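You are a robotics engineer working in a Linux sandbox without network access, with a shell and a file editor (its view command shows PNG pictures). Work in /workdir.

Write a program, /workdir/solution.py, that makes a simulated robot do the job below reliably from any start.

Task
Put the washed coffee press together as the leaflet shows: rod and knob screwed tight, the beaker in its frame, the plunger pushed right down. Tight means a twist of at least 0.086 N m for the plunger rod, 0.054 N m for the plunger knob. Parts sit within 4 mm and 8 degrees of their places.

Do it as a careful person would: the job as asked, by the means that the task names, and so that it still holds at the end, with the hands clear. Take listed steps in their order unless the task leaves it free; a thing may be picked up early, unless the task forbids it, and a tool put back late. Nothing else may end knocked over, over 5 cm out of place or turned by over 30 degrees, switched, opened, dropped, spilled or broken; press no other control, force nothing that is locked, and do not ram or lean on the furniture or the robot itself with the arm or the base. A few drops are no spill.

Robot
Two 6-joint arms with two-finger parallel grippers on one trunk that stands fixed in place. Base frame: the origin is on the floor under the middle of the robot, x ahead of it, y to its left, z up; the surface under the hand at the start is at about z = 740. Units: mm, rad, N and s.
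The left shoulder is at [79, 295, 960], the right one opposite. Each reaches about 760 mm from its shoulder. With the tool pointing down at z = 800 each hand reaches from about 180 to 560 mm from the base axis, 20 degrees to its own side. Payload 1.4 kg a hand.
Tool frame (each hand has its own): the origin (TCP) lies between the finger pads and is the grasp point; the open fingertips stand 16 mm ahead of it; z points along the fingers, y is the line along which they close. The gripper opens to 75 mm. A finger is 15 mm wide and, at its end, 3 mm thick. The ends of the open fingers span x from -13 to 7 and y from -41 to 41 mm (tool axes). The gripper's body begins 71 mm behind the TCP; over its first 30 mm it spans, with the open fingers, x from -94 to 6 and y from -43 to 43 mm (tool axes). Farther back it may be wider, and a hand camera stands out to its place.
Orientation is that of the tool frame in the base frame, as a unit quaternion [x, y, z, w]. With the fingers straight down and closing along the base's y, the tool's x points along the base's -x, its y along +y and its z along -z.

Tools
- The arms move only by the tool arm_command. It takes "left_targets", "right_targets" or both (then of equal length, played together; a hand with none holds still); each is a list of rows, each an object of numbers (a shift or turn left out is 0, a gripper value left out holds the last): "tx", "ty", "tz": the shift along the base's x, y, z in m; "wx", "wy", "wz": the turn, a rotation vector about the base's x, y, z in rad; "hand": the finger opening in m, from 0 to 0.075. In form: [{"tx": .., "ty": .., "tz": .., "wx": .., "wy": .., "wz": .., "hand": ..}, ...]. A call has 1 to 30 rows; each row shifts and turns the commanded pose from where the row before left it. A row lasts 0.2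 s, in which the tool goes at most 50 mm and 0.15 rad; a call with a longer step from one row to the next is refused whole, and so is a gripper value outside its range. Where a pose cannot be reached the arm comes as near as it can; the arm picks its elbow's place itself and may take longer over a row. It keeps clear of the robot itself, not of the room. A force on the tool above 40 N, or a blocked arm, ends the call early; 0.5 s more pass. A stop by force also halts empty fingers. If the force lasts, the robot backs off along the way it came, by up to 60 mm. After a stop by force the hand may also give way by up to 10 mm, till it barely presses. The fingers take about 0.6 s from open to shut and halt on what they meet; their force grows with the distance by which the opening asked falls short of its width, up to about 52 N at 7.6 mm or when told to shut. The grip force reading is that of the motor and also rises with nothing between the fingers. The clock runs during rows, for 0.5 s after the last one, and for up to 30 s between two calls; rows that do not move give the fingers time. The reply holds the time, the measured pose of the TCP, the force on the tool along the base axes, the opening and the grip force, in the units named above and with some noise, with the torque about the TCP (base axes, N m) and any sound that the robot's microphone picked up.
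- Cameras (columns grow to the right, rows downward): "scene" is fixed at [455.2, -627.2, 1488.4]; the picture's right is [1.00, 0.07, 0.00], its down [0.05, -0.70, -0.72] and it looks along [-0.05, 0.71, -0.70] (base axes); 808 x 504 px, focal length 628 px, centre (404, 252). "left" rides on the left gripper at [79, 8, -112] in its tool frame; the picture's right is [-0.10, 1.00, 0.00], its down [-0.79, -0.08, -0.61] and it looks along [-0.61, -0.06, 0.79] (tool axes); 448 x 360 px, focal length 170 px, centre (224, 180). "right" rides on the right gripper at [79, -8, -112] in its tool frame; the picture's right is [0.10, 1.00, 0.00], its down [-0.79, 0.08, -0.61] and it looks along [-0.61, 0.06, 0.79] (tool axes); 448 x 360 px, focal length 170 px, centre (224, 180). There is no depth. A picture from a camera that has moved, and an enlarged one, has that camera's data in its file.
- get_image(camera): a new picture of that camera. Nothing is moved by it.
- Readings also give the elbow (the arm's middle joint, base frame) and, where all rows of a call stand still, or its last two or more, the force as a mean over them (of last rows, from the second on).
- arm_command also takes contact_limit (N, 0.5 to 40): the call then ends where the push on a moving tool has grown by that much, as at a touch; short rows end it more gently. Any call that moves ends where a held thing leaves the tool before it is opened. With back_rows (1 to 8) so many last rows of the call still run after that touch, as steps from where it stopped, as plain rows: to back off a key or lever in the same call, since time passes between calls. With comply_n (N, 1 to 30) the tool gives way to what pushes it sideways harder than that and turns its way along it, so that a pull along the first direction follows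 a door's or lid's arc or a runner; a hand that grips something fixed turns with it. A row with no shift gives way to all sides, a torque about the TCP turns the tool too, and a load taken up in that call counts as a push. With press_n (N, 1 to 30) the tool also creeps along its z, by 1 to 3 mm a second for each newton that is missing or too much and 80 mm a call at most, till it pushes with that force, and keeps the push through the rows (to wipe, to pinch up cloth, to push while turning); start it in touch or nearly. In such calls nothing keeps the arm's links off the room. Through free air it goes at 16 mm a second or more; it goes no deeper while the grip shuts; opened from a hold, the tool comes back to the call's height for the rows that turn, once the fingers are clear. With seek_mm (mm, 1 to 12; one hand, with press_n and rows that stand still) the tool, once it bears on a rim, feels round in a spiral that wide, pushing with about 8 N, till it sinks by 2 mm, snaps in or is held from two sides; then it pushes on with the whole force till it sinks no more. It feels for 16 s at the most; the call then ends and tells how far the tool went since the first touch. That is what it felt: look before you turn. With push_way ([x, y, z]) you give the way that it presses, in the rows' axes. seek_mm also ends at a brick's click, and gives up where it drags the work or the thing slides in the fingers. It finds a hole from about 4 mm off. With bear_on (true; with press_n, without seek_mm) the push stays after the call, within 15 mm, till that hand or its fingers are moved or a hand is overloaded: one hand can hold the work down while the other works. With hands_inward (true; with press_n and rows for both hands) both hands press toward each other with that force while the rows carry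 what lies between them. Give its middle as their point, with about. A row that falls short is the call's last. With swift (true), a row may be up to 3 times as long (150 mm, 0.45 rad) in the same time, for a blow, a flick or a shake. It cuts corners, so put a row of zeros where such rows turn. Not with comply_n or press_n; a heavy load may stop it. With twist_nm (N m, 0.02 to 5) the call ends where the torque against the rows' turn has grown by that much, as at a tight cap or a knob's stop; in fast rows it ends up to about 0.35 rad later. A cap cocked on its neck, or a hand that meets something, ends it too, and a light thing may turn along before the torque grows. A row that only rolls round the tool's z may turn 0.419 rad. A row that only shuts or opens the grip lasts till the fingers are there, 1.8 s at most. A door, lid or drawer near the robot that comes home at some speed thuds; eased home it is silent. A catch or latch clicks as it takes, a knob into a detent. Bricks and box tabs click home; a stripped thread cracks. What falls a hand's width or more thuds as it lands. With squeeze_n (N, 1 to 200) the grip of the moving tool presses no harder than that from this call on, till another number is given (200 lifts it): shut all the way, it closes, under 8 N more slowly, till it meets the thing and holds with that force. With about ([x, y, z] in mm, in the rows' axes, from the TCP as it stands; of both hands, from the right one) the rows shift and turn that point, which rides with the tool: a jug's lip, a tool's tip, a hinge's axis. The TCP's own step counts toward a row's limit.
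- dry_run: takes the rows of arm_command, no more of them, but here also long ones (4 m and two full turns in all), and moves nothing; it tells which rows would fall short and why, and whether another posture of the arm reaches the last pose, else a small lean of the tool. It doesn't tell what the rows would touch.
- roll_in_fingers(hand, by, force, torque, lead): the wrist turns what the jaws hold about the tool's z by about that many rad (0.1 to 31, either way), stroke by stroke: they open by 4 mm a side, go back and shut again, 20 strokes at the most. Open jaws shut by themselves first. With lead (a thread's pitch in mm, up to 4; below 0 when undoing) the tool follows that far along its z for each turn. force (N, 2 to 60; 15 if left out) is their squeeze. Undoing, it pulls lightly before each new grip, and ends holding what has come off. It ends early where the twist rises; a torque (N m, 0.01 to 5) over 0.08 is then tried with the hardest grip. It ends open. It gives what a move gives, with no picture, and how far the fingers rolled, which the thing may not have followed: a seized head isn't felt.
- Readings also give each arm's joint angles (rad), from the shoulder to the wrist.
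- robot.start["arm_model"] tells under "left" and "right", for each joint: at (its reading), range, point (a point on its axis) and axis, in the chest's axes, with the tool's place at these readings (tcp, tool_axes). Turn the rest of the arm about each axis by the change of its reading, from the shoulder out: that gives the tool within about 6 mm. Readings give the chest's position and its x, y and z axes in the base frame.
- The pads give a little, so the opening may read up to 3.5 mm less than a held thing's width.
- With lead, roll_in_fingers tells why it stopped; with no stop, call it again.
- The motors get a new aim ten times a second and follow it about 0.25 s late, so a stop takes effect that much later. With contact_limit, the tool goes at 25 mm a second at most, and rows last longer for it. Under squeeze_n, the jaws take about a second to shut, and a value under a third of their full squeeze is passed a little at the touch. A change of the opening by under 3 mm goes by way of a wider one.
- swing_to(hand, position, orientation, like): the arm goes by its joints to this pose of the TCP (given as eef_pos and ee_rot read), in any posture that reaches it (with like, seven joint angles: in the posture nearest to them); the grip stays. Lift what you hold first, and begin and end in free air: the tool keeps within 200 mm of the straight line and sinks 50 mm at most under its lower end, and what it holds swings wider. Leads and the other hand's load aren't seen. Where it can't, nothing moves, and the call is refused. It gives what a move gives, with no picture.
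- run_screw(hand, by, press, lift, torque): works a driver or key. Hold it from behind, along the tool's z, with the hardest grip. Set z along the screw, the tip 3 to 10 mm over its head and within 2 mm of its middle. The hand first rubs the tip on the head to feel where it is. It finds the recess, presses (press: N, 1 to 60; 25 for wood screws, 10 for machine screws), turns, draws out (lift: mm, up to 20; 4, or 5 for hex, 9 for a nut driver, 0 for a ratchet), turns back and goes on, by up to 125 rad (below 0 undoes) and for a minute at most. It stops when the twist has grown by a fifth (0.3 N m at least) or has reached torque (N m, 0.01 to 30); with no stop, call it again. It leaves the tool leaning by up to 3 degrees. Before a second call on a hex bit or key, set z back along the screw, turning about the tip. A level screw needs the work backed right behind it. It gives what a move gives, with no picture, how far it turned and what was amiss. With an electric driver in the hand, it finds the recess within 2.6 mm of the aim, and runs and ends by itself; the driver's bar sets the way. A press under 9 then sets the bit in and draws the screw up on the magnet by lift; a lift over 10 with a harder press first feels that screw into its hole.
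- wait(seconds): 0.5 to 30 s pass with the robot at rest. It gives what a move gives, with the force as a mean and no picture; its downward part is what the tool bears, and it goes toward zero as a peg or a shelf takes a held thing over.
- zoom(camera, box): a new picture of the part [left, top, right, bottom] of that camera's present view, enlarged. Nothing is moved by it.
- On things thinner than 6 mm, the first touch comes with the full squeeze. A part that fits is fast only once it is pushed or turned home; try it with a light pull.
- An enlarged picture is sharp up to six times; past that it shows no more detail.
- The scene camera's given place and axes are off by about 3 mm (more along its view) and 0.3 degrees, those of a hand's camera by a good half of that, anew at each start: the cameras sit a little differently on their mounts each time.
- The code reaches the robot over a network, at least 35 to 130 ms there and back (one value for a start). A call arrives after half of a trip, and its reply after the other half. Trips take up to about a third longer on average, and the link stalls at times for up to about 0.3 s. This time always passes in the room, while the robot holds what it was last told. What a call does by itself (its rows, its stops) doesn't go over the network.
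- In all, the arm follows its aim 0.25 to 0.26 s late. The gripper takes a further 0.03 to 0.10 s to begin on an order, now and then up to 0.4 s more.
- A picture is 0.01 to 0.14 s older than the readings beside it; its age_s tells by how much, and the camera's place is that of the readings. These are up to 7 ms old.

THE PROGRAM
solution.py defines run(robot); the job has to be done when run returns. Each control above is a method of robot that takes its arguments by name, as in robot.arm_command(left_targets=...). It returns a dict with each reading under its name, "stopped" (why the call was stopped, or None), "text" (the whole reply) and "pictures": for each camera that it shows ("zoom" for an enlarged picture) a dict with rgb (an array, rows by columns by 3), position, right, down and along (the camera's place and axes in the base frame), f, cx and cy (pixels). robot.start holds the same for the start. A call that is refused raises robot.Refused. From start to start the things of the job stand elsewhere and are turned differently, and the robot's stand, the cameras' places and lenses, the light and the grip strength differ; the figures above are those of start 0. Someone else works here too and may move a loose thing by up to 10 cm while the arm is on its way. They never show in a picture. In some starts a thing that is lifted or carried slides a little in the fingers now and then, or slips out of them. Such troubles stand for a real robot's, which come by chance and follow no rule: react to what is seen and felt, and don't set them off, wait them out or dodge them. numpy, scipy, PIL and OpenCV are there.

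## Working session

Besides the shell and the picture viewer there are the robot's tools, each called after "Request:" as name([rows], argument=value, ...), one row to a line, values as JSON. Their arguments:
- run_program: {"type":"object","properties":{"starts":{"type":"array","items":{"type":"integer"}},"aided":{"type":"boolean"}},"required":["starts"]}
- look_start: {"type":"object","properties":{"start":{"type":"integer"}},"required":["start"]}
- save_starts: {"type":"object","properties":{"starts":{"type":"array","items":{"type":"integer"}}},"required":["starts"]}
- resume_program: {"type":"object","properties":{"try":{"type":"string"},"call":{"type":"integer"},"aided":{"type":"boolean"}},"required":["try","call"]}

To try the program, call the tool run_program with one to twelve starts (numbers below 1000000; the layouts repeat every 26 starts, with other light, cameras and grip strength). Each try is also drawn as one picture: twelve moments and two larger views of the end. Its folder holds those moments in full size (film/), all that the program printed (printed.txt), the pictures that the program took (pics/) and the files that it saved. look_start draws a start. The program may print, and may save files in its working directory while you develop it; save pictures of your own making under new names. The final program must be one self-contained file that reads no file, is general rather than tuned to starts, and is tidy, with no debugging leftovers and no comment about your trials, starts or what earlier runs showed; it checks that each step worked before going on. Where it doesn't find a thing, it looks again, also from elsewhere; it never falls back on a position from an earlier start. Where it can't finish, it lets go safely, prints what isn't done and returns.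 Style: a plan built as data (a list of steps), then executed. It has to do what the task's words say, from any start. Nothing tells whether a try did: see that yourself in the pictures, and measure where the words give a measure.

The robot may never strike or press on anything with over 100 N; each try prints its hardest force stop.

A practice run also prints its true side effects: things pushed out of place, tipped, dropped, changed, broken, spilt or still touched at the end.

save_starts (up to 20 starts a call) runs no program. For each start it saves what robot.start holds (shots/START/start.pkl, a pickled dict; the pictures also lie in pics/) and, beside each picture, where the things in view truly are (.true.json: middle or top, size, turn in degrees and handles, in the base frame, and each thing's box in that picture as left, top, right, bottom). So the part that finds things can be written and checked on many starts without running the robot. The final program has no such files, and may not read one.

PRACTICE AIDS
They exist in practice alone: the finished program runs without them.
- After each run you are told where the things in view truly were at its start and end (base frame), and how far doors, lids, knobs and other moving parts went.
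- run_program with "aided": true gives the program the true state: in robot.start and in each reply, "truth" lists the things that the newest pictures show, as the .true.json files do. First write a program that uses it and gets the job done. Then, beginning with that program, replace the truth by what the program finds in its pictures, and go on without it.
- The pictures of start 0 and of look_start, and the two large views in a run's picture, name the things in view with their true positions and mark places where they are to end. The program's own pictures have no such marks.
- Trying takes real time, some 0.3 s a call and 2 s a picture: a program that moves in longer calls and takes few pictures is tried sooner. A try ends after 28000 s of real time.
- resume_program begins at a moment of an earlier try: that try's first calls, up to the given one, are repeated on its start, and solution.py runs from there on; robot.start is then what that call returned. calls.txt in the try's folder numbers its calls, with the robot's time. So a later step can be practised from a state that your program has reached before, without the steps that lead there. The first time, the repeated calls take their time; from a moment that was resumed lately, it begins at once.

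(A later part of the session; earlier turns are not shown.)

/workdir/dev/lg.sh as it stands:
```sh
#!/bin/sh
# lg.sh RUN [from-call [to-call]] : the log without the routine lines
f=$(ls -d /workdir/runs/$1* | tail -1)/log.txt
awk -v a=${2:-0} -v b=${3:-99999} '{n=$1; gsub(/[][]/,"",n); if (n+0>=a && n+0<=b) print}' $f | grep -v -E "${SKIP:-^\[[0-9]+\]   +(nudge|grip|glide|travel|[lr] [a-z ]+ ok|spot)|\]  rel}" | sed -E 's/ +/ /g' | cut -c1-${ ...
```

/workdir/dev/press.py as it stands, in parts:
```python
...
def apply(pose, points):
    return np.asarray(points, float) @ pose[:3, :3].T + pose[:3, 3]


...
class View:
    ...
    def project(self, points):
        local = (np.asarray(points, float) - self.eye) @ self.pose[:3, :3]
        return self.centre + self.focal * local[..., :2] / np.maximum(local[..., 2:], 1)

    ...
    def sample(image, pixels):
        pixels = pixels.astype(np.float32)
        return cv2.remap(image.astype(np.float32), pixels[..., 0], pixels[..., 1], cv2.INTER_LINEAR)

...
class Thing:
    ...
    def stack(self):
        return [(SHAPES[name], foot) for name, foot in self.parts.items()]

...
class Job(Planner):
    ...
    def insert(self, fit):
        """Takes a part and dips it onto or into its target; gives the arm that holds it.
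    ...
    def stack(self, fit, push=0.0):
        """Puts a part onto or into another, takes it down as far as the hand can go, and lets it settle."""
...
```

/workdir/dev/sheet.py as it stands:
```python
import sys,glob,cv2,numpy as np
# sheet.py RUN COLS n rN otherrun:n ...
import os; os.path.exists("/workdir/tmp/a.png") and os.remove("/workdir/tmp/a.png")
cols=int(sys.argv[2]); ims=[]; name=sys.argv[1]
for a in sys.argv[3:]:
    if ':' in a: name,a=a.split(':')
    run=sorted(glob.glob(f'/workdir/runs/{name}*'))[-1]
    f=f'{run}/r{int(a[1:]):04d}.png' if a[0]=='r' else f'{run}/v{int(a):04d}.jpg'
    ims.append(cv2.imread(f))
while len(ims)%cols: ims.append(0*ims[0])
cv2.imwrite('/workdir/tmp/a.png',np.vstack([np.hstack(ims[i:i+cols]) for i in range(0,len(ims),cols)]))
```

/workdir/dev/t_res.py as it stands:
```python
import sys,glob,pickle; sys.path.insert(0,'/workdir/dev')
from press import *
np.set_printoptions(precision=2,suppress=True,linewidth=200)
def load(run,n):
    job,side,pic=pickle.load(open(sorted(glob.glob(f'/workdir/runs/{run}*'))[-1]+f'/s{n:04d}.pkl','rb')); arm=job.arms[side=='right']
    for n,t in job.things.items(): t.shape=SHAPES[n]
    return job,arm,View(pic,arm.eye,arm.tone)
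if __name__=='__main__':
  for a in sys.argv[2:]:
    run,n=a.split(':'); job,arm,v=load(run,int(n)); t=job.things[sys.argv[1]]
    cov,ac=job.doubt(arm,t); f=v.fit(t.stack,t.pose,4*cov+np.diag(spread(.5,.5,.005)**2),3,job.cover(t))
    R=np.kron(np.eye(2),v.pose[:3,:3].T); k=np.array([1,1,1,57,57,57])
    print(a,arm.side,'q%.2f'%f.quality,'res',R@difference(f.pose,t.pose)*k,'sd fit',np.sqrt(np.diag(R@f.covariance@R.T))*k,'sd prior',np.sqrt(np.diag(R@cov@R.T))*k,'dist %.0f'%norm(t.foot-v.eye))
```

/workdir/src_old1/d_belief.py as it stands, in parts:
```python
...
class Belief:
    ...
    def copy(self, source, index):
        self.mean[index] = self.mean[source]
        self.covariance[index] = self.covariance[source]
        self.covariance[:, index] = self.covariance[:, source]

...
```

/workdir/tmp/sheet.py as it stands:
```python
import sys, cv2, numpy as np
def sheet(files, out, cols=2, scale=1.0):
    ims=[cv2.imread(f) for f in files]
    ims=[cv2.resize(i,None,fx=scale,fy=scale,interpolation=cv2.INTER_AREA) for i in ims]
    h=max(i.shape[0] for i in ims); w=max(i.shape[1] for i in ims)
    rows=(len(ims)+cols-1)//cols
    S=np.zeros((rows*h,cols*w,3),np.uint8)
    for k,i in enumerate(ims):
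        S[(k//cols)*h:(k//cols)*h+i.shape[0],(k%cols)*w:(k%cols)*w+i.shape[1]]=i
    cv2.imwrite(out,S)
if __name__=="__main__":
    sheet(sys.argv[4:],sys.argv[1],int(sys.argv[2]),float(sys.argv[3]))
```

View /workdir/tmp/a.png

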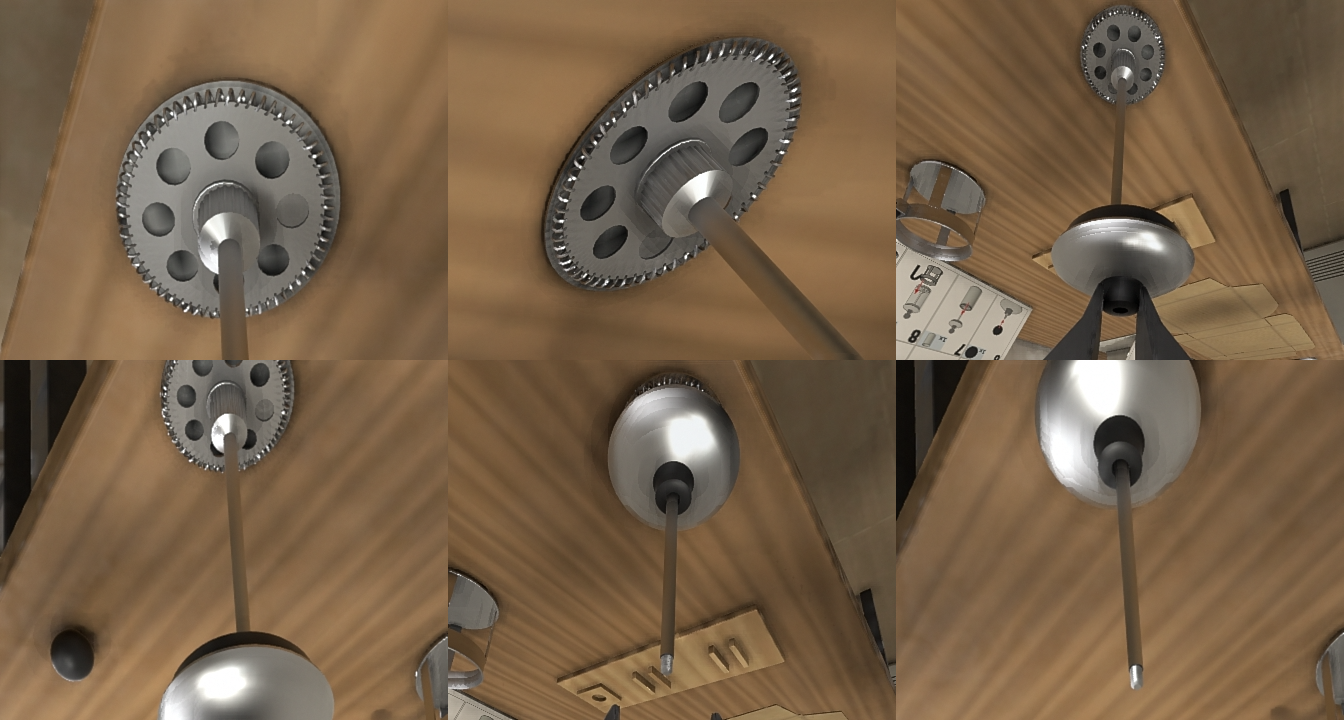

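```bash
cd /workdir; python3 dev/sheet.py 032_start6 3 461 480 486 487 496 527 529 538 541 542 544 555
```

```text
(no output)
```

View /workdir/tmp/a.png

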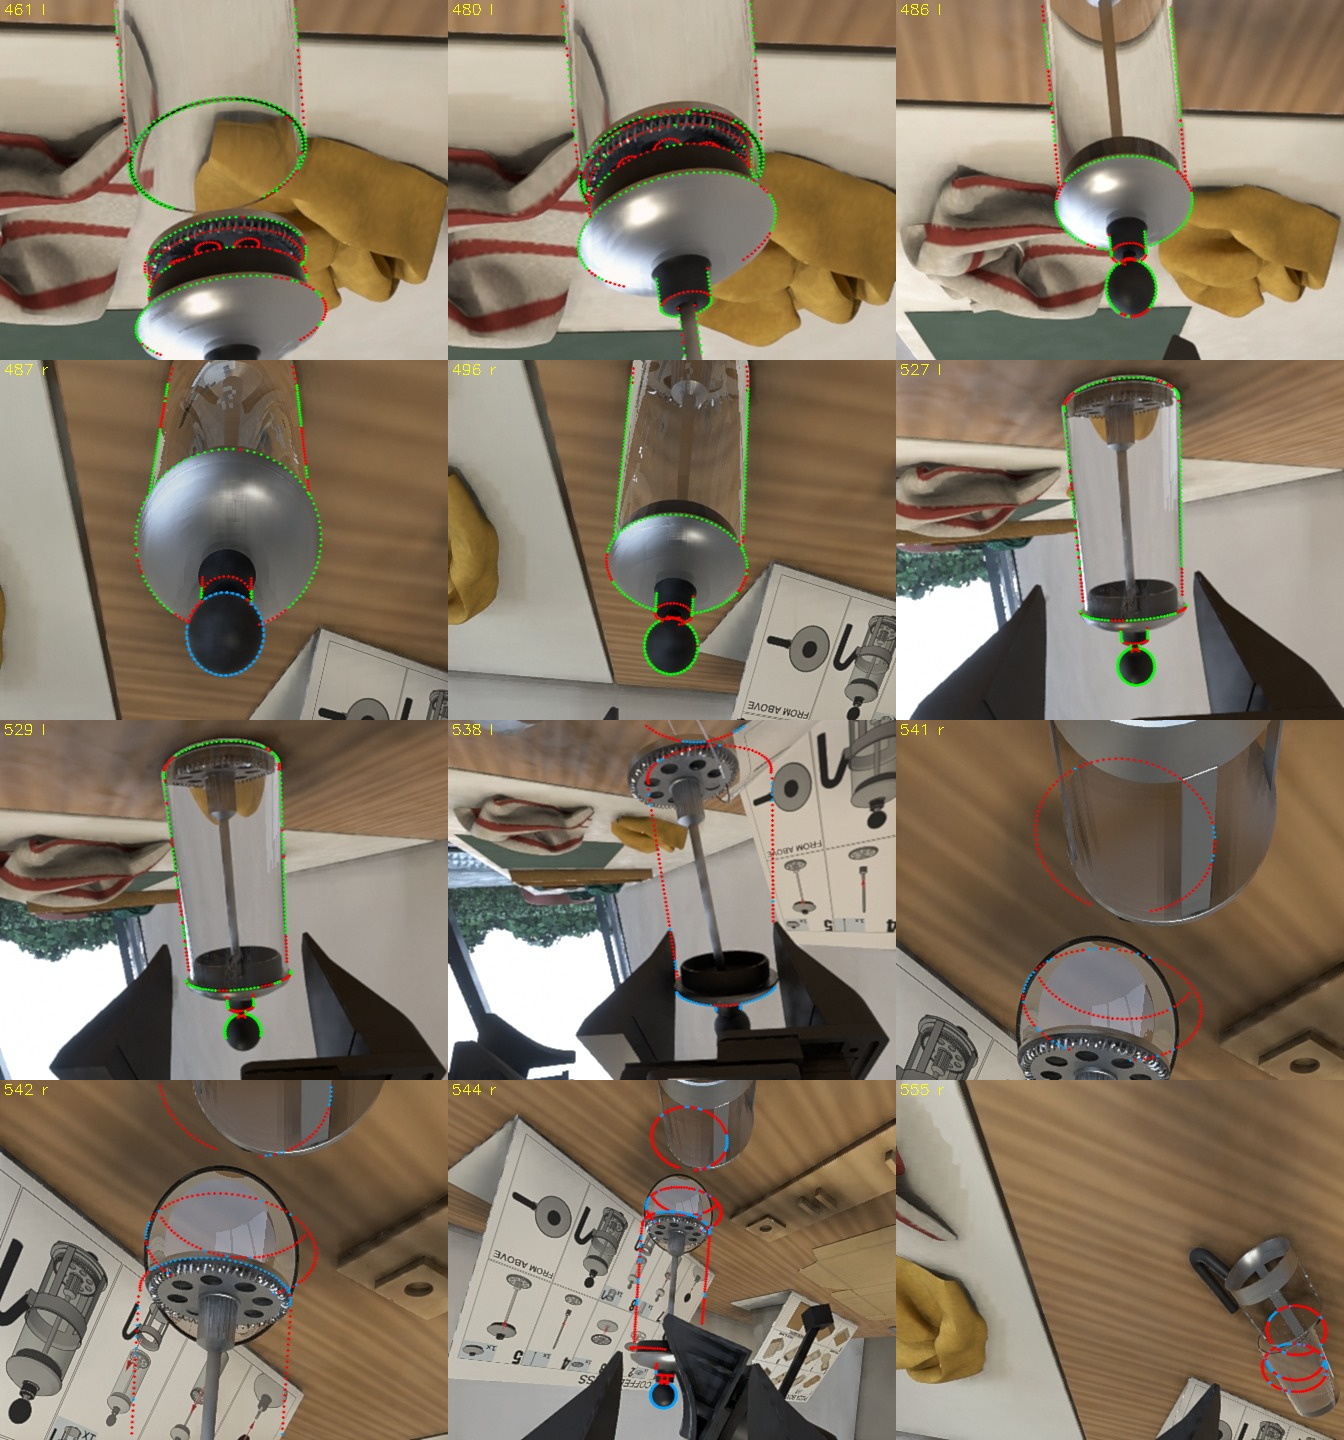

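View /workdir/runs/032_start6/film.png

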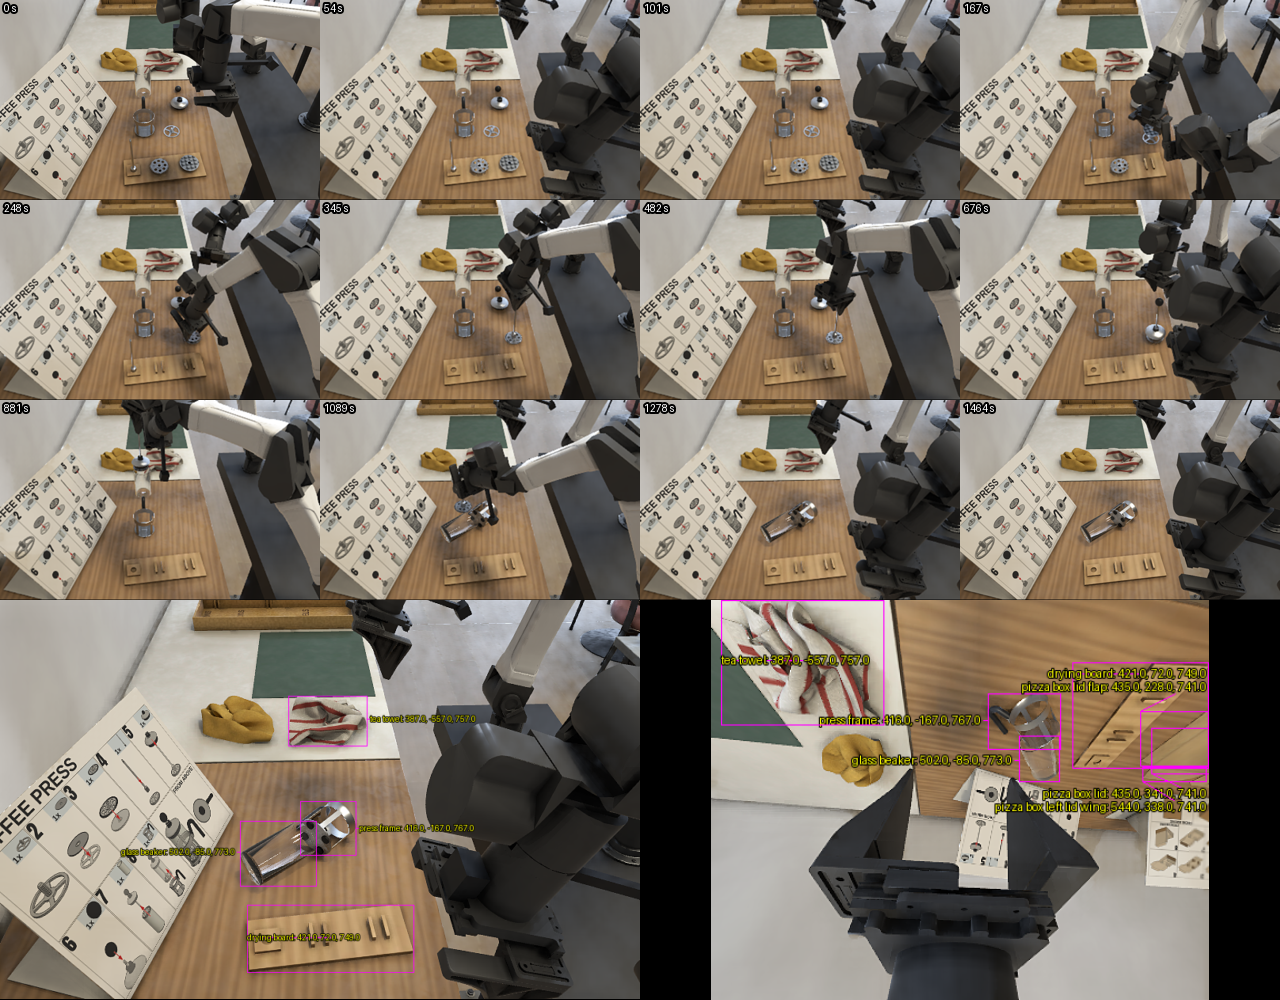

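```bash
cd /workdir; sed -n '530,545p' runs/032_start6/calls.txt | cut -c1-200; ls runs/032_start6/film; ls runs/032_start6/pics | tail -3;  python3 dev/sheet.py 032_start6 3 r538 r541 r542 r543 r544 r555
```

```text
530 993.6 s arm_command
531 994.6 s arm_command
532 995.5 s arm_command
533 996.9 s arm_command
534 999.7 s arm_command
535 1009.2 s arm_command
536 1010.4 s arm_command
537 1011.2 s swing_to
538 1011.2 s zoom
539 1016.6 s arm_command
540 1017.3 s swing_to
541 1017.4 s zoom
542 1017.8 s zoom
543 1019.1 s zoom
544 1019.9 s zoom
545 1021.6 s zoom
00_0s.png
01_54s.png
02_101s.png
03_167s.png
04_248s.png
05_345s.png
06_482s.png
07_676s.png
08_881s.png
09_1089s.png
10_1278s.png
11_1464s.png
843_zoom.png
844_zoom.json
844_zoom.png
```

```bash
cd /workdir; for r in 1 3 8; do n=$(grep -m1 "STEP 10" runs/032_start$r/log.txt | sed -E 's/\[([0-9]+)\].*/\1/'); echo "== $r $n"; SKIP='nudge' dev/lg.sh 032_start$r $n $((n+62)) | grep -v spot | head -52; done
```

```text
== 1 483
== 3 814
[814] l beaker NO q0.28 n200 s-1.0 sd5.9 
[814] l plunge ok q0.45 n157 s4.4 sd6.0 [-20.9 -6.4 -0.7]
[814] level plunger True 2.3 [ 533.1 -151.8]
[814] STEP 10 stand the beaker in its frame t 1501.3 22:16:00
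[814] grasp beaker right tilt 1.15 [ 17.4 31.8 131.4 -49.1 -0. -0. ]
[817] travel r [ 473.7 -170.4 829.3] miss [ 0.8 -0. -2.6 -0.2 -0. -0.2]
[818] grip r 75.0 -> 74.7
[819] r beaker ok q0.47 n287 s1.5 sd2.7 [-1.5 1.3 -0. ]
[820] glide r miss [-2.4 -0.2 -4.4 -0.3 0.8 -0. ]
[821] r beaker ok q0.46 n261 s0.9 sd1.5 [-0.4 0.2 -0. ]
[822] glide r miss [-1.3 -0. -2.7 -0.1 0.4 0. ]
[824] grip r 0 -> 67.5
[825] glide r miss [-2.5 -1. 1.3 -0.2 0.5 -0.1]
[827] travel r [486.6 39.1 932.8] miss [ -0.2 -4.6 -11. -0.9 1.3 -0.3]
[828] r beaker NO q0.29 n162 s-1.0 sd2.0 
[828] r frame ok q0.37 n27 s0.8 sd2.1 [ 0. -0. 0.]
[830] travel l [344.2 123.7 993.1] miss [ 0. 0.6 0.4 -0.2 -0.2 -0.3]
[831] l frame ok q0.63 n235 s0.8 sd2.4 [-0. 0. -0.]
[832] l frame ok q0.60 n174 s0.7 sd0.2 [ 0. -0. -0.]
[832] l beaker NO q0.35 n86 s-1.0 sd4.7 
[833] r frame ok q0.41 n27 s2.1 sd1.5 [0. 0. 0.]
[833] r beaker ok q0.37 n90 s2.8 sd2.0 [ 0.2 1.4 -2.9]
[833] rel [ 3.2 6.8 38.4] lean [-1.6 2.2]
[834] glide r miss [-2.2 -2.1 -9. -1. 1.3 -0.3]
[835] l frame ok q0.56 n129 s0.7 sd0.2 [ 0. -0. -0.]
[835] l beaker ok q0.33 n80 s3.0 sd2.2 [ 0.2 -3.3 1.9]
[836] r frame ok q0.51 n46 s0.9 sd1.3 [-0. 0. 0.]
[836] r beaker ok q0.34 n83 s2.1 sd1.1 [-0.2 0.3 0.2]
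[836] rel [ 5.6 1.9 20.4] lean [-1.9 1.6]
[837] glide r miss [-0.8 -0.5 -2.8 -0.5 0.6 -0.1]
[838] l frame ok q0.57 n113 s0.8 sd0.2 [ 0. -0. -0.]
[838] l beaker ok q0.34 n82 s1.8 sd1.3 [ 0.5 -1.3 0.4]
[839] r frame ok q0.55 n49 s0.9 sd1.1 [-0. 0. 0.]
[839] r beaker ok q0.36 n79 s2.5 sd0.9 [-0.2 0.2 0.1]
[839] rel [ 4. 1.2 12.1] lean [-0.7 0.5]
[846] l frame ok q0.58 n113 s1.2 sd0.1 [ 0. -0. -0.]
[846] l beaker ok q0.34 n82 s1.5 sd1.3 [ 0.6 -1.1 0.3]
[847] r frame ok q0.56 n49 s0.8 sd1.1 [-0. 0. 0.]
[847] r beaker ok q0.34 n79 s2.3 sd0.7 [-0.2 0.2 0. ]
[847] rel [ 3.7 0.5 11.8] lean [-0.7 0.4]
[854] l frame ok q0.57 n112 s1.5 sd0.1 [ 0. -0. -0.]
[854] l beaker ok q0.34 n81 s1.1 sd1.3 [ 0.2 -0.7 -0. ]
[855] r frame ok q0.59 n50 s0.9 sd1.1 [-0. 0. 0.]
[855] r beaker ok q0.34 n78 s1.3 sd0.6 [-0.1 0.1 0. ]
[855] rel [ 2.1 1. 11.6] lean [-0.9 0.1]
[860] l frame ok q0.57 n113 s1.7 sd0.1 [ 0. -0. -0.]
[860] l beaker ok q0.34 n82 s1.0 sd1.2 [ 0.4 -0.6 0.2]
[861] r frame ok q0.58 n50 s0.8 sd1.0 [-0. 0. 0.]
[861] r beaker ok q0.37 n78 s0.9 sd0.6 [ 0. 0. -0.]
[861] rel [ 3.1 1.1 12.2] lean [-1. 0.3]
[863] l frame ok q0.59 n114 s1.6 sd0.1 [-0. -0. -0.]
[863] l beaker ok q0.33 n81 s1.0 sd0.8 [ 0.1 -0.3 0.1]
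== 8 521
[521] r beaker ok q0.54 n211 s1.6 sd1.7 [0. 0.4 0. ]
[521] r plunge ok q0.33 n92 s1.2 sd0.9 [-0. -0.1 0.1]
[521] level plunger True 1.6 [ 449.6 -203.3]
[521] STEP 10 stand the beaker in its frame t 996.0 22:04:22
[521] grasp beaker left tilt 1.15 [-52.2 52.3 89.3 -27.4 -0. -0. ]
[524] travel l [ 411.5 -154.1 829.3] miss [ 3.8 -1. 3.9 -0.3 -0.9 -0.1]
[525] grip l 75.0 -> 75.2
[526] l beaker ok q0.50 n266 s2.6 sd2.1 [-0.2 0.3 0.1]
[527] glide l miss [ 1.5 0.5 -3.9 0.6 0.4 0.1]
[528] l beaker ok q0.50 n266 s0.9 sd1.7 [ 0. 0. -0.]
[529] glide l miss [ 0.4 1.8 -4.7 0.6 0.3 0.1]
[530] glide l miss [ 0.7 1. -1.7 -0.1 -0.1 0. ]
[532] grip l 0 -> 66.2
[533] glide l miss [-4.7 3.7 -3.6 1.2 1. -0.2]
[535] travel l [606.4 -93.7 932.7] miss [-1.2 3.9 -0.7 0.7 0.4 -0.2]
[536] l beaker NO q0.30 n159 s-1.0 sd2.0 
[536] l frame ok q0.57 n44 s0.9 sd2.2 [-0. -0. -0.]
[538] travel r [ 540. -244.6 993.1] miss [-0.5 1.1 -0.2 0.5 0.6 0.2]
[539] r frame ok q0.65 n212 s2.3 sd3.2 [ 0.3 0.2 -0. ]
[540] r frame ok q0.65 n149 s1.6 sd0.3 [ 0.2 0.2 -0. ]
[540] r beaker NO q0.37 n90 s-1.0 sd4.7 
[541] l frame ok q0.55 n45 s2.5 sd0.9 [-0. -0.1 -0. ]
[541] l beaker ok q0.36 n78 s2.2 sd2.0 [ 2.3 -0.4 -0.4]
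[541] rel [ 3.3 -7.1 31. ] lean [0.7 2.1]
[542] glide l miss [ 0.9 2.3 -9.3 0.9 0.6 -0. ]
[543] r frame ok q0.65 n117 s2.0 sd0.2 [ 0.1 0.1 -0. ]
[543] r beaker ok q0.37 n83 s1.7 sd2.5 [-1. 0.2 -0.1]
[544] l frame ok q0.59 n62 s1.9 sd1.1 [ 0. -0.1 -0. ]
[544] l beaker ok q0.38 n74 s1.0 sd1.2 [ 0.2 -0. 0. ]
[544] rel [-0.2 -5.8 19.5] lean [0.5 1.1]
[545] glide l miss [ -2. 2.2 -10.4 1.1 1. 0.2]
[546] r frame ok q0.64 n125 s2.5 sd0.2 [ 0.1 0.1 -0. ]
[546] r beaker ok q0.38 n81 s1.7 sd1.3 [-0.5 0.3 -0.6]
[547] l frame ok q0.54 n70 s1.5 sd1.1 [ 0. -0.1 -0. ]
[547] l beaker ok q0.36 n76 s1.2 sd1.0 [ 0.1 -0.2 0. ]
[547] rel [ 4.2 -5.8 19.8] lean [1. 1.2]
[548] glide l miss [-1.4 2.1 -4.6 0.7 0.6 0.2]
[549] r frame ok q0.66 n110 s3.0 sd0.2 [ 0. 0.1 -0. ]
[549] r beaker ok q0.35 n85 s1.7 sd1.1 [-0.6 0. -0.5]
[550] l frame ok q0.68 n60 s0.6 sd0.9 [-0. -0. -0.]
[550] l beaker ok q0.38 n74 s0.8 sd0.9 [ 0. -0. 0.]
[550] rel [ 3.3 -4.4 13.4] lean [0.6 0.8]
[557] r frame NO q0.64 n107 s4.7 sd0.2 
[557] r beaker ok q0.35 n86 s1.9 sd1.4 [-0.9 0.4 -1.1]
[558] l frame ok q0.66 n58 s2.0 sd1.4 [-0. -0. -0.]
[558] l beaker NO q0.30 n82 s-1.0 sd0.8 
[558] rel [ 1.4 -3.2 11.2] lean [0.1 0.3]
[562] r frame NO q0.66 n106 s5.9 sd0.2 
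[562] r beaker ok q0.35 n85 s1.3 sd1.1 [-0.5 0.1 -0.5]
[563] l frame ok q0.67 n60 s2.7 sd1.1 [-0.1 -0.1 -0. ]
[563] l beaker NO q0.29 n82 s-1.0 sd0.8 
[563] rel [ 1.2 -2.3 11.2] lean [-0.2 0.3]
```

```bash
cd /workdir; SKIP='nudge' dev/lg.sh 032_start1 482 540 | grep -v spot | head -70;  python3 dev/sheet.py 032_start8 3 r528 536 540 543 544 557 032_start3:r821 828 835
```

```text
(no output)
```

View /workdir/tmp/a.png

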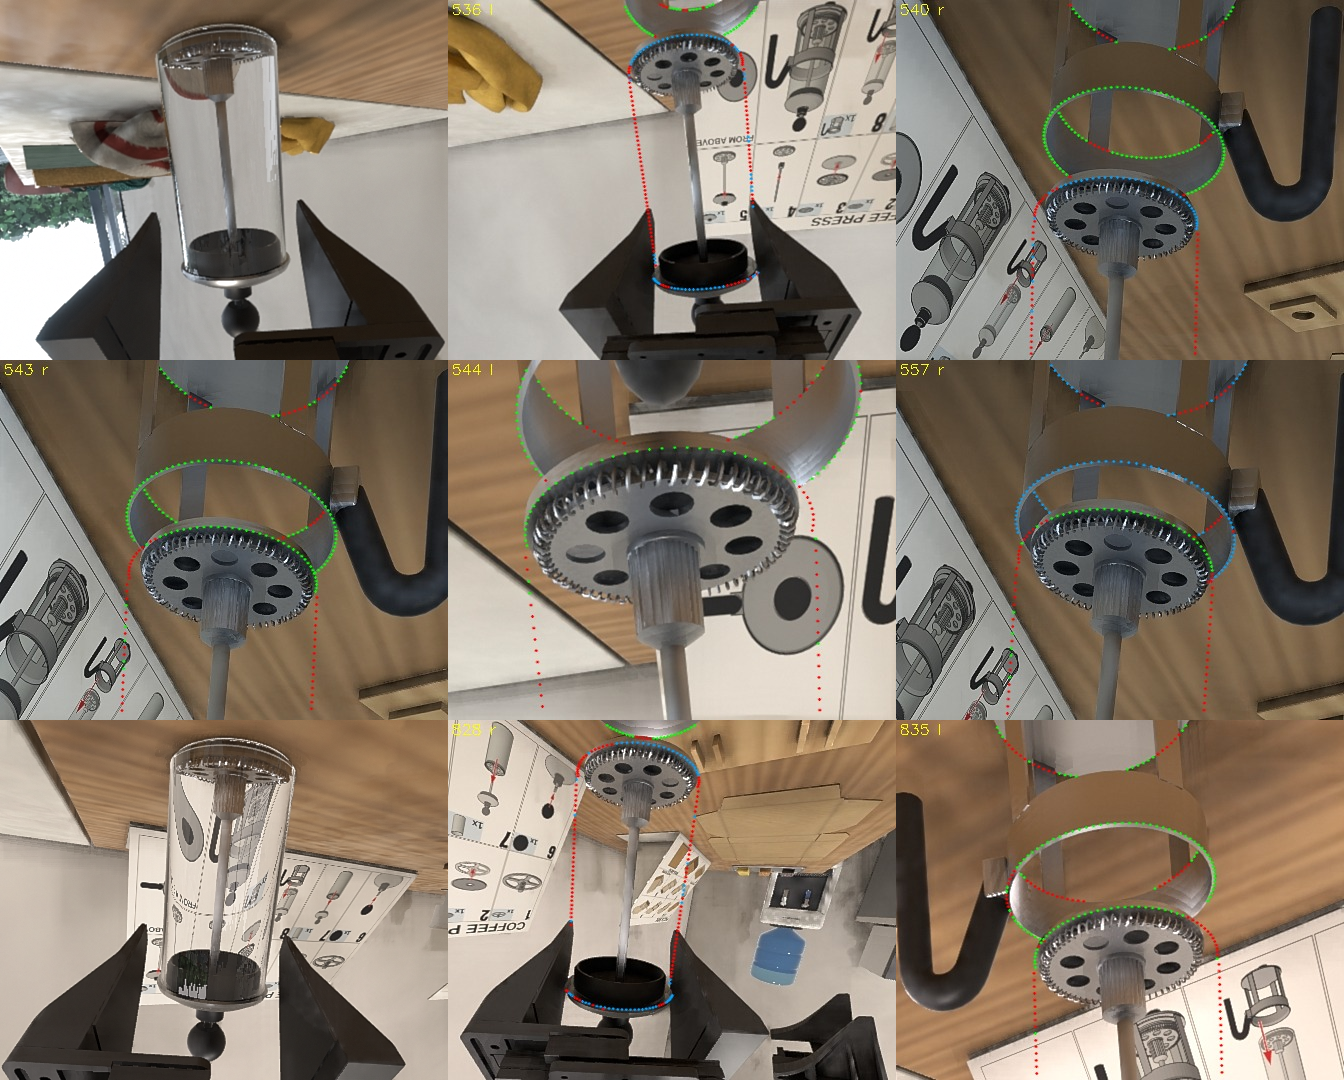

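```bash
cd /workdir; grep -n "STEP 10" -A70 runs/032_start1/log.txt | grep -v -E "nudge|spot" | sed -E 's/^[0-9]+.//; s/ +/ /g' | head -60
```

```text
[483] STEP 10 stand the beaker in its frame t 929.1 22:03:58
[483] grasp beaker left tilt 1.15 [-53. 52.5 88.6 -27.1 0. 0. ]
[486] travel l [ 407. -160.1 829.3] miss [-1.3 -4. 0.7 -0.2 -0.2 -0.3]
[487] grip l 75.0 -> 75.3
[488] l beaker ok q0.52 n288 s2.1 sd2.2 [-0.1 -0. 0. ]
[489] glide l miss [-2.7 -2. -4.8 0.4 0.1 -0.5]
[490] l beaker ok q0.49 n273 s3.7 sd1.7 [-0.1 -0.1 0. ]
[491] glide l miss [-0.8 0.3 -3.4 0.5 0.1 -0.2]
[496] grip l 0 -> 65.3
[497] glide l miss [ 1.9 -3. 14.8 -1.2 -0.8 0.1]
[499] travel l [509. -60. 932.8] miss [-1.5 -1.9 -1.1 -0.2 0.2 -0.3]
[500] l beaker ok q0.39 n148 s1.8 sd2.0 [-0.5 -1.6 0.4]
[500] l frame ok q0.71 n56 s1.4 sd2.1 [ 0. -0.1 -0. ]
[502] travel r [397.5 -92.5 962.7] miss [ 0.2 -0.2 0.3 0. -0.1 -0.1]
[503] r frame ok q0.63 n184 s1.4 sd2.4 [-0. 0.1 -0. ]
[504] r frame ok q0.61 n148 s0.8 sd0.2 [ 0.1 0. -0. ]
[504] r beaker ok q0.60 n77 s1.8 sd1.6 [0.6 1. 0.8]
[505] l frame ok q0.69 n59 s2.2 sd0.7 [ 0. -0. -0.]
[505] l beaker ok q0.59 n72 s2.5 sd0.5 [-0.2 -0.4 0.3]
[505] rel [-0.1 0.9 32.4] lean [ 0.6 -0.2]
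[506] glide l miss [-2.4 -0.7 -3.7 0.1 0.5 -0.2]
[507] r frame ok q0.57 n109 s1.1 sd0.2 [ 0. 0. -0.]
[507] r beaker ok q0.58 n82 s1.0 sd1.3 [-0.1 0.6 -0.4]
[508] l frame ok q0.68 n67 s1.6 sd1.0 [ 0.1 -0.1 -0. ]
[508] l beaker NO q0.44 n73 s7.6 sd0.5 
[508] rel [ 4.3 0.2 12.7] lean [-0. 0.4]
[514] r frame ok q0.58 n112 s1.7 sd0.2 [ 0. 0. -0.]
[514] r beaker ok q0.61 n80 s1.3 sd1.2 [-1. -0.7 -0.6]
[515] l frame ok q0.63 n68 s1.6 sd0.9 [ 0.1 -0. -0. ]
[515] l beaker ok q0.50 n72 s1.6 sd0.5 [ 0.1 -0.1 0. ]
[515] rel [ 2. -2.8 14.8] lean [0.7 0.3]
[521] r frame ok q0.58 n109 s2.1 sd0.1 [ 0. 0. -0.]
[521] r beaker ok q0.61 n81 s0.7 sd1.2 [-0.3 0. -0.3]
[522] l frame ok q0.66 n68 s1.6 sd0.9 [ 0. -0. -0.]
[522] l beaker ok q0.49 n72 s1.1 sd0.4 [ 0.1 -0. -0. ]
[522] rel [ 3. -1.7 13.9] lean [0.3 0.5]
[522] aligned 13.9
[524] r frame ok q0.64 n90 s1.7 sd2.0 [-1. 0.9 -0. ]
[524] r beaker ok q0.44 n53 s0.7 sd2.8 [-0.3 0.2 -0.2]
[525] l frame ok q0.44 n59 s1.2 sd1.2 [ 0. -0. -0.]
[525] l beaker ok q0.46 n50 s2.9 sd0.9 [0.3 0.4 0.1]
[525] rel [-0.2 0.6 -6.8] lean [-1.3 -2.1]
[525] inserted
[526] slid to 5.0 2.8
[528] grip l 75.0 -> 74.8
[529] glide l miss [-1. 0.2 2.6 0. 0.4 -0.1]
[530] l frame NO q0.32 n136 s-1.0 sd3.4 
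[530] l beaker ok q0.37 n265 s1.5 sd3.5 [2. 2.6 0.5]
[531] r frame ok q0.56 n87 s1.9 sd1.7 [-2.1 0.6 -0.1]
[531] r beaker ok q0.50 n317 s2.6 sd1.1 [-0.1 0.2 -0.6]
[531] level beaker True 4.8 [499.3 -62.3]
[531] STEP 11 take the hands clear t 1000.5 22:06:27
[533] END 1013.3 22:06:35
```

```bash
cd /workdir; cat > tmp/fing.py <<'E'
import sys; sys.path.insert(0,'/workdir/dev')
from t_res import *
ims=[]
for run,n in (('032_start8',528),('032_start6',529),('032_start3',821)):
    job,arm,v=load(run,n); row=[]
    for side in (1,-1):
        xs=np.arange(-90,20,.25); zs=np.arange(25,-70,-.25)
        P=np.stack(np.broadcast_arrays(xs[None],side*arm.opening/2,zs[:,None]),-1)
        im=v.sample(v.rgb,v.project(apply(arm.tool,P))); im=(255*(im/255)**.5).astype(np.uint8).copy()
        for x in range(-90,20,10): im[::4,int((x+90)*4)]=(255,0,0) if x==0 else (0,255,0)
        for z in range(20,-70,-10): im[int((25-z)*4),::4]=(255,0,0) if z==0 else (0,255,0)
        row.append(im)
    ims.append(np.vstack(row))
cv2.imwrite('tmp/a.png',np.hstack(ims)[...,::-1])
E
rm tmp/a.png; python3 tmp/fing.py
```

```text
(no output)
```

View /workdir/tmp/a.png

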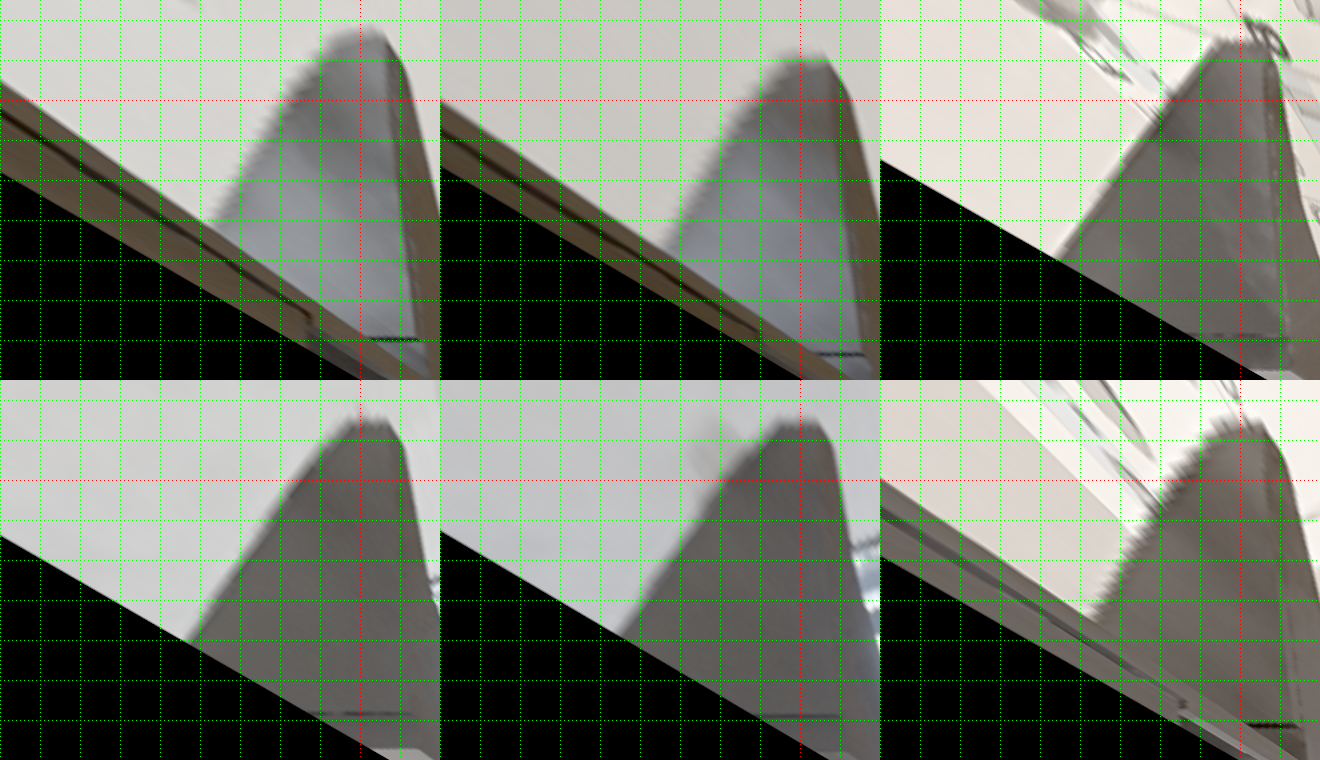

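```bash
cd /workdir; grep -E "STEP|TROUBLE" runs/032_start3/log.txt | cut -c1-120; SKIP='nudge|spot' dev/lg.sh 032_start3 515 616 | grep -v -E " ok q" | head -90
```

```text
[0] STEP 0 find the parts t 0 21:41:41
[45] STEP 1 stand the cross plate within reach of both hands t 168.8 21:47:59
[45] STEP 2 lay the mesh disc on the cross plate t 168.8 21:47:59
[85] STEP 3 lay the spring plate on the mesh disc t 226.2 21:49:04
[125] STEP 4 set the rod on its thread t 287.6 21:50:13
[165] STEP 5 screw the rod tight t 364.7 21:51:47
[247] STEP 6 slide the lid onto the rod t 528.4 21:54:58
[303] STEP 7 set the knob on its thread t 600.2 21:56:23
[393] TROUBLE could not line the knob up ['_run_module_as_main', '_run_code', '<module>', 'start_thread', 'insert', 'ali
[434] STEP 8 screw the knob tight t 779.0 22:00:15
[517] STEP 9 push the plunger right down in the beaker t 945.1 22:03:35
[616] TROUBLE the plunger does not go onto the beaker ['_run_module_as_main', '_run_code', '<module>', 'sink_plunger', '
[620] TROUBLE the right arm cannot reach its goal ['_run_module_as_main', '_run_code', '<module>', 'recover', 'glide']
[674] TROUBLE the plunger is not seen to be down on the beaker ['_run_module_as_main', '_run_code', '<module>', 'sink_pl
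[746] TROUBLE the plunger is not seen to be down on the beaker ['_run_module_as_main', '_run_code', '<module>', 'sink_pl
[814] STEP 10 stand the beaker in its frame t 1501.3 22:16:00
[871] TROUBLE lost sight of the beaker ['_run_code', '<module>', 'stack', 'insert', 'entered', 'watch']
[893] TROUBLE lost sight of the beaker ['<module>', 'stack', 'insert', 'align', 'watch']
[915] TROUBLE lost sight of the beaker ['<module>', 'stack', 'insert', 'align', 'watch']
[937] TROUBLE lost sight of the beaker ['<module>', 'stack', 'insert', 'align', 'watch']
[959] TROUBLE lost sight of the beaker ['<module>', 'stack', 'insert', 'align', 'watch']
[981] TROUBLE lost sight of the beaker ['<module>', 'stack', 'insert', 'align', 'watch']
[990] TROUBLE no way to bring the beaker to its place ['_run_module_as_main', '_run_code', '<module>', 'give_up', 'set_d
[516] glide r miss [ 0.3 -0.4 2.6 0.4 -0.3 -0.1]
[517] level knob True 146.7 [365.2 10.7]
[517] STEP 9 push the plunger right down in the beaker t 945.1 22:03:35
[517] grasp plunger right tilt 0.70 [ 45.5 13.2 114.2 12.5 0. 0. ]
[519] travel r [363. 8.4 959.3] miss [ 0.5 -0. 2.5 0.1 -0.5 0.1]
[520] grip r 52 -> 51.8
[522] glide r miss [-0.3 1.5 0.7 0.5 0.1 -0.4]
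[524] glide r miss [ 0.8 1.5 1.2 0.1 -0.1 -0.1]
[527] grip r 0 -> 24.9
[528] glide r miss [ 1. 0.8 1.4 0.1 -0.3 -0. ]
[530] travel r [ 566. -127.4 1052.7] miss [-1.3 6.1 0.5 0.3 -0.1 0.9]
[531] r beaker NO - sd2.4 
[533] travel l [ 510.8 -28.1 1009.2] miss [ 1.4 0.9 -4. 0.4 0.4 0.2]
[535] l plunge NO q0.30 n259 s-1.0 sd1.8 
[536] r beaker NO - sd2.4 
[536] rel [ 3. -6.4 29.8] lean [-0.3 1.8]
[537] glide r miss [ 0. 2.3 -0.5 0.2 0.1 0. ]
[539] r beaker NO - sd1.4 
[539] rel [-0.2 -5. 11.2] lean [0.3 0.1]
[540] glide r miss [ 0.5 2.3 -2.6 -0.1 0.2 -0.2]
[542] r beaker NO - sd1.3 
[542] rel [ 1.2 -1.9 11.9] lean [-0. 0.1]
[549] l beaker NO q0.63 n151 s5.8 sd0.2 
[550] r beaker NO - sd1.3 
[552] r beaker NO - sd1.2 
[552] rel [ 1.9 -0. 13.1] lean [-0.6 -0.3]
[556] r beaker NO - sd1.1 
[556] rel [ 1.7 0.9 13.5] lean [-0.8 -0.4]
[556] aligned 13.5
[559] r beaker NO q0.13 n37 s-1.0 sd1.3 
[559] rel [ 0.6 -0.5 -1.9] lean [-0.2 -2.1]
[560] wiggle
[561] l beaker NO q0.45 n108 s4.9 sd2.0 
[562] r beaker NO - sd2.4 
[562] rel [ -5.6 -8.7 -19.9] lean [ 1.3 -3.5]
[563] glide r miss [-1.2 0.9 -0.6 -0.1 0.4 0. ]
[564] l beaker NO q0.39 n156 s4.5 sd2.0 
[565] r beaker NO - sd2.4 
[567] r beaker NO - sd1.2 
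[567] rel [ 2.1 -4.5 -5.9] lean [ 1.4 -3.5]
[568] glide r miss [-2.9 1.7 3.1 0.3 -0.2 0.2]
[570] r beaker NO - sd1.4 
[570] rel [ 3.1 -1.9 5.7] lean [ 0.4 -0.3]
[578] r beaker NO - sd1.3 
[578] rel [2.3 1.9 5.7] lean [-0.4 -0.6]
[581] r beaker NO - sd1.2 
[581] rel [1. 0.7 5.7] lean [-0.1 -0.7]
[581] aligned 5.7
[584] r beaker NO q0.13 n39 s-1.0 sd1.3 
[584] rel [ 1.1 1. -0.8] lean [-0.1 -0.9]
[585] wiggle
[586] l beaker NO q0.31 n77 s-1.0 sd2.0 
[587] r beaker NO - sd2.4 
[587] rel [ -9.6 -7.5 -18.3] lean [ 1.5 -3.3]
[588] glide r miss [-1.6 0.5 -0.4 -0.1 0.4 0.1]
[589] l beaker NO q0.50 n152 s4.7 sd2.0 
[590] r beaker NO - sd2.4 
[592] r beaker NO - sd1.3 
[592] rel [-1.3 -2.1 -4. ] lean [ 1.7 -3.5]
[593] glide r miss [-0.8 0.1 1.1 0.1 0. -0. ]
[595] r beaker NO - sd1.4 
[595] rel [1.3 1.1 7.5] lean [ 0. -0.2]
[595] aligned 7.5
[598] r beaker NO - sd1.4 
[598] rel [ 0.7 2. -0.6] lean [ 0.2 -0.6]
[599] wiggle
[601] r beaker NO q0.13 n36 s-1.0 sd1.3 
[601] rel [ 2. -1.1 -1.7] lean [ 0.8 -0.7]
[602] glide r miss [-0.2 0.9 -0.3 0.1 0.1 0.1]
[604] r beaker NO - sd1.4 
[604] rel [ 2.1 -2.5 12.2] lean [ 0.9 -0.8]
[609] r beaker NO - sd1.3 
[609] rel [ 2. 0.9 12.6] lean [ 0.4 -0.9]
[609] aligned 12.6
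[612] r beaker NO - sd1.3 
[612] rel [ 0.6 0.3 -1.4] lean [ 0.9 -2.1]
[613] wiggle
[614] l beaker NO q0.47 n111 s5.5 sd2.0 
[615] r beaker NO - sd2.4 
[615] rel [ -8.7 -8.2 -18.7] lean [ 2.5 -4.5]
[616] glide r miss [-1.5 0.5 -1.5 0. 0.4 0.1]
[616] TROUBLE the plunger does not go onto the beaker ['_run_module_as_main', '_run_code', '<module>', 'sink_plunger', 'insert']
[616] RECOVER
```

```bash
cd /workdir; python3 dev/sheet.py 032_start3 3 555 556 558 559 561 562 564 566 583 586 597 600; grep -E "^\[(55[5-9]|56[0-7])\]" runs/032_start3/log.txt | sed -E 's/ +/ /g'
```

```text
[555] l beaker ok q0.62 n151 s2.0 sd0.4 [-0.2 0.3 -0. ]
[555] l plunge ok q0.33 n255 s1.9 sd0.6 [-0.6 0.3 -0.2]
[556] r beaker NO - sd1.1 
[556] r plunge ok q0.49 n140 s0.8 sd0.1 [-0. -0. 0.]
[556] rel [ 1.7 0.9 13.5] lean [-0.8 -0.4]
[556] aligned 13.5
[558] l beaker ok q0.65 n119 s1.7 sd2.0 [-0.3 0.9 -0. ]
[558] l plunge ok q0.35 n292 s1.8 sd2.7 [-0.5 -0.2 0.7]
[559] r beaker NO q0.13 n37 s-1.0 sd1.3 
[559] r plunge ok q0.47 n171 s0.7 sd0.9 [0. 0. 0.1]
[559] rel [ 0.6 -0.5 -1.9] lean [-0.2 -2.1]
[560] wiggle
[561] l beaker NO q0.45 n108 s4.9 sd2.0 
[561] spot l []
[561] l plunge ok q0.41 n203 s0.7 sd2.8 [-0.2 0.1 -0.2]
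[562] r beaker NO - sd2.4 
[562] spot r []
[562] r plunge ok q0.48 n173 s1.1 sd0.9 [0.1 0.1 0. ]
[562] rel [ -5.6 -8.7 -19.9] lean [ 1.3 -3.5]
[563] glide r miss [-1.2 0.9 -0.6 -0.1 0.4 0. ]
[564] l beaker NO q0.39 n156 s4.5 sd2.0 
[564] spot l []
[564] l plunge ok q0.37 n271 s1.2 sd1.4 [-1.2 0. -0.4]
[565] r beaker NO - sd2.4 
[565] spot r []
[565] r plunge ok q0.46 n166 s0.8 sd0.4 [ 0. -0. 0.]
[566] l beaker ok q0.51 n177 s2.8 sd3.6 [-6.6 -4.9 -0. ]
[566] l plunge ok q0.46 n397 s3.3 sd0.6 [-0.3 0.1 0.1]
[567] r beaker NO - sd1.2 
[567] r plunge ok q0.50 n298 s2.2 sd0.3 [ 0.2 0. -0.2]
[567] rel [ 2.1 -4.5 -5.9] lean [ 1.4 -3.5]
```

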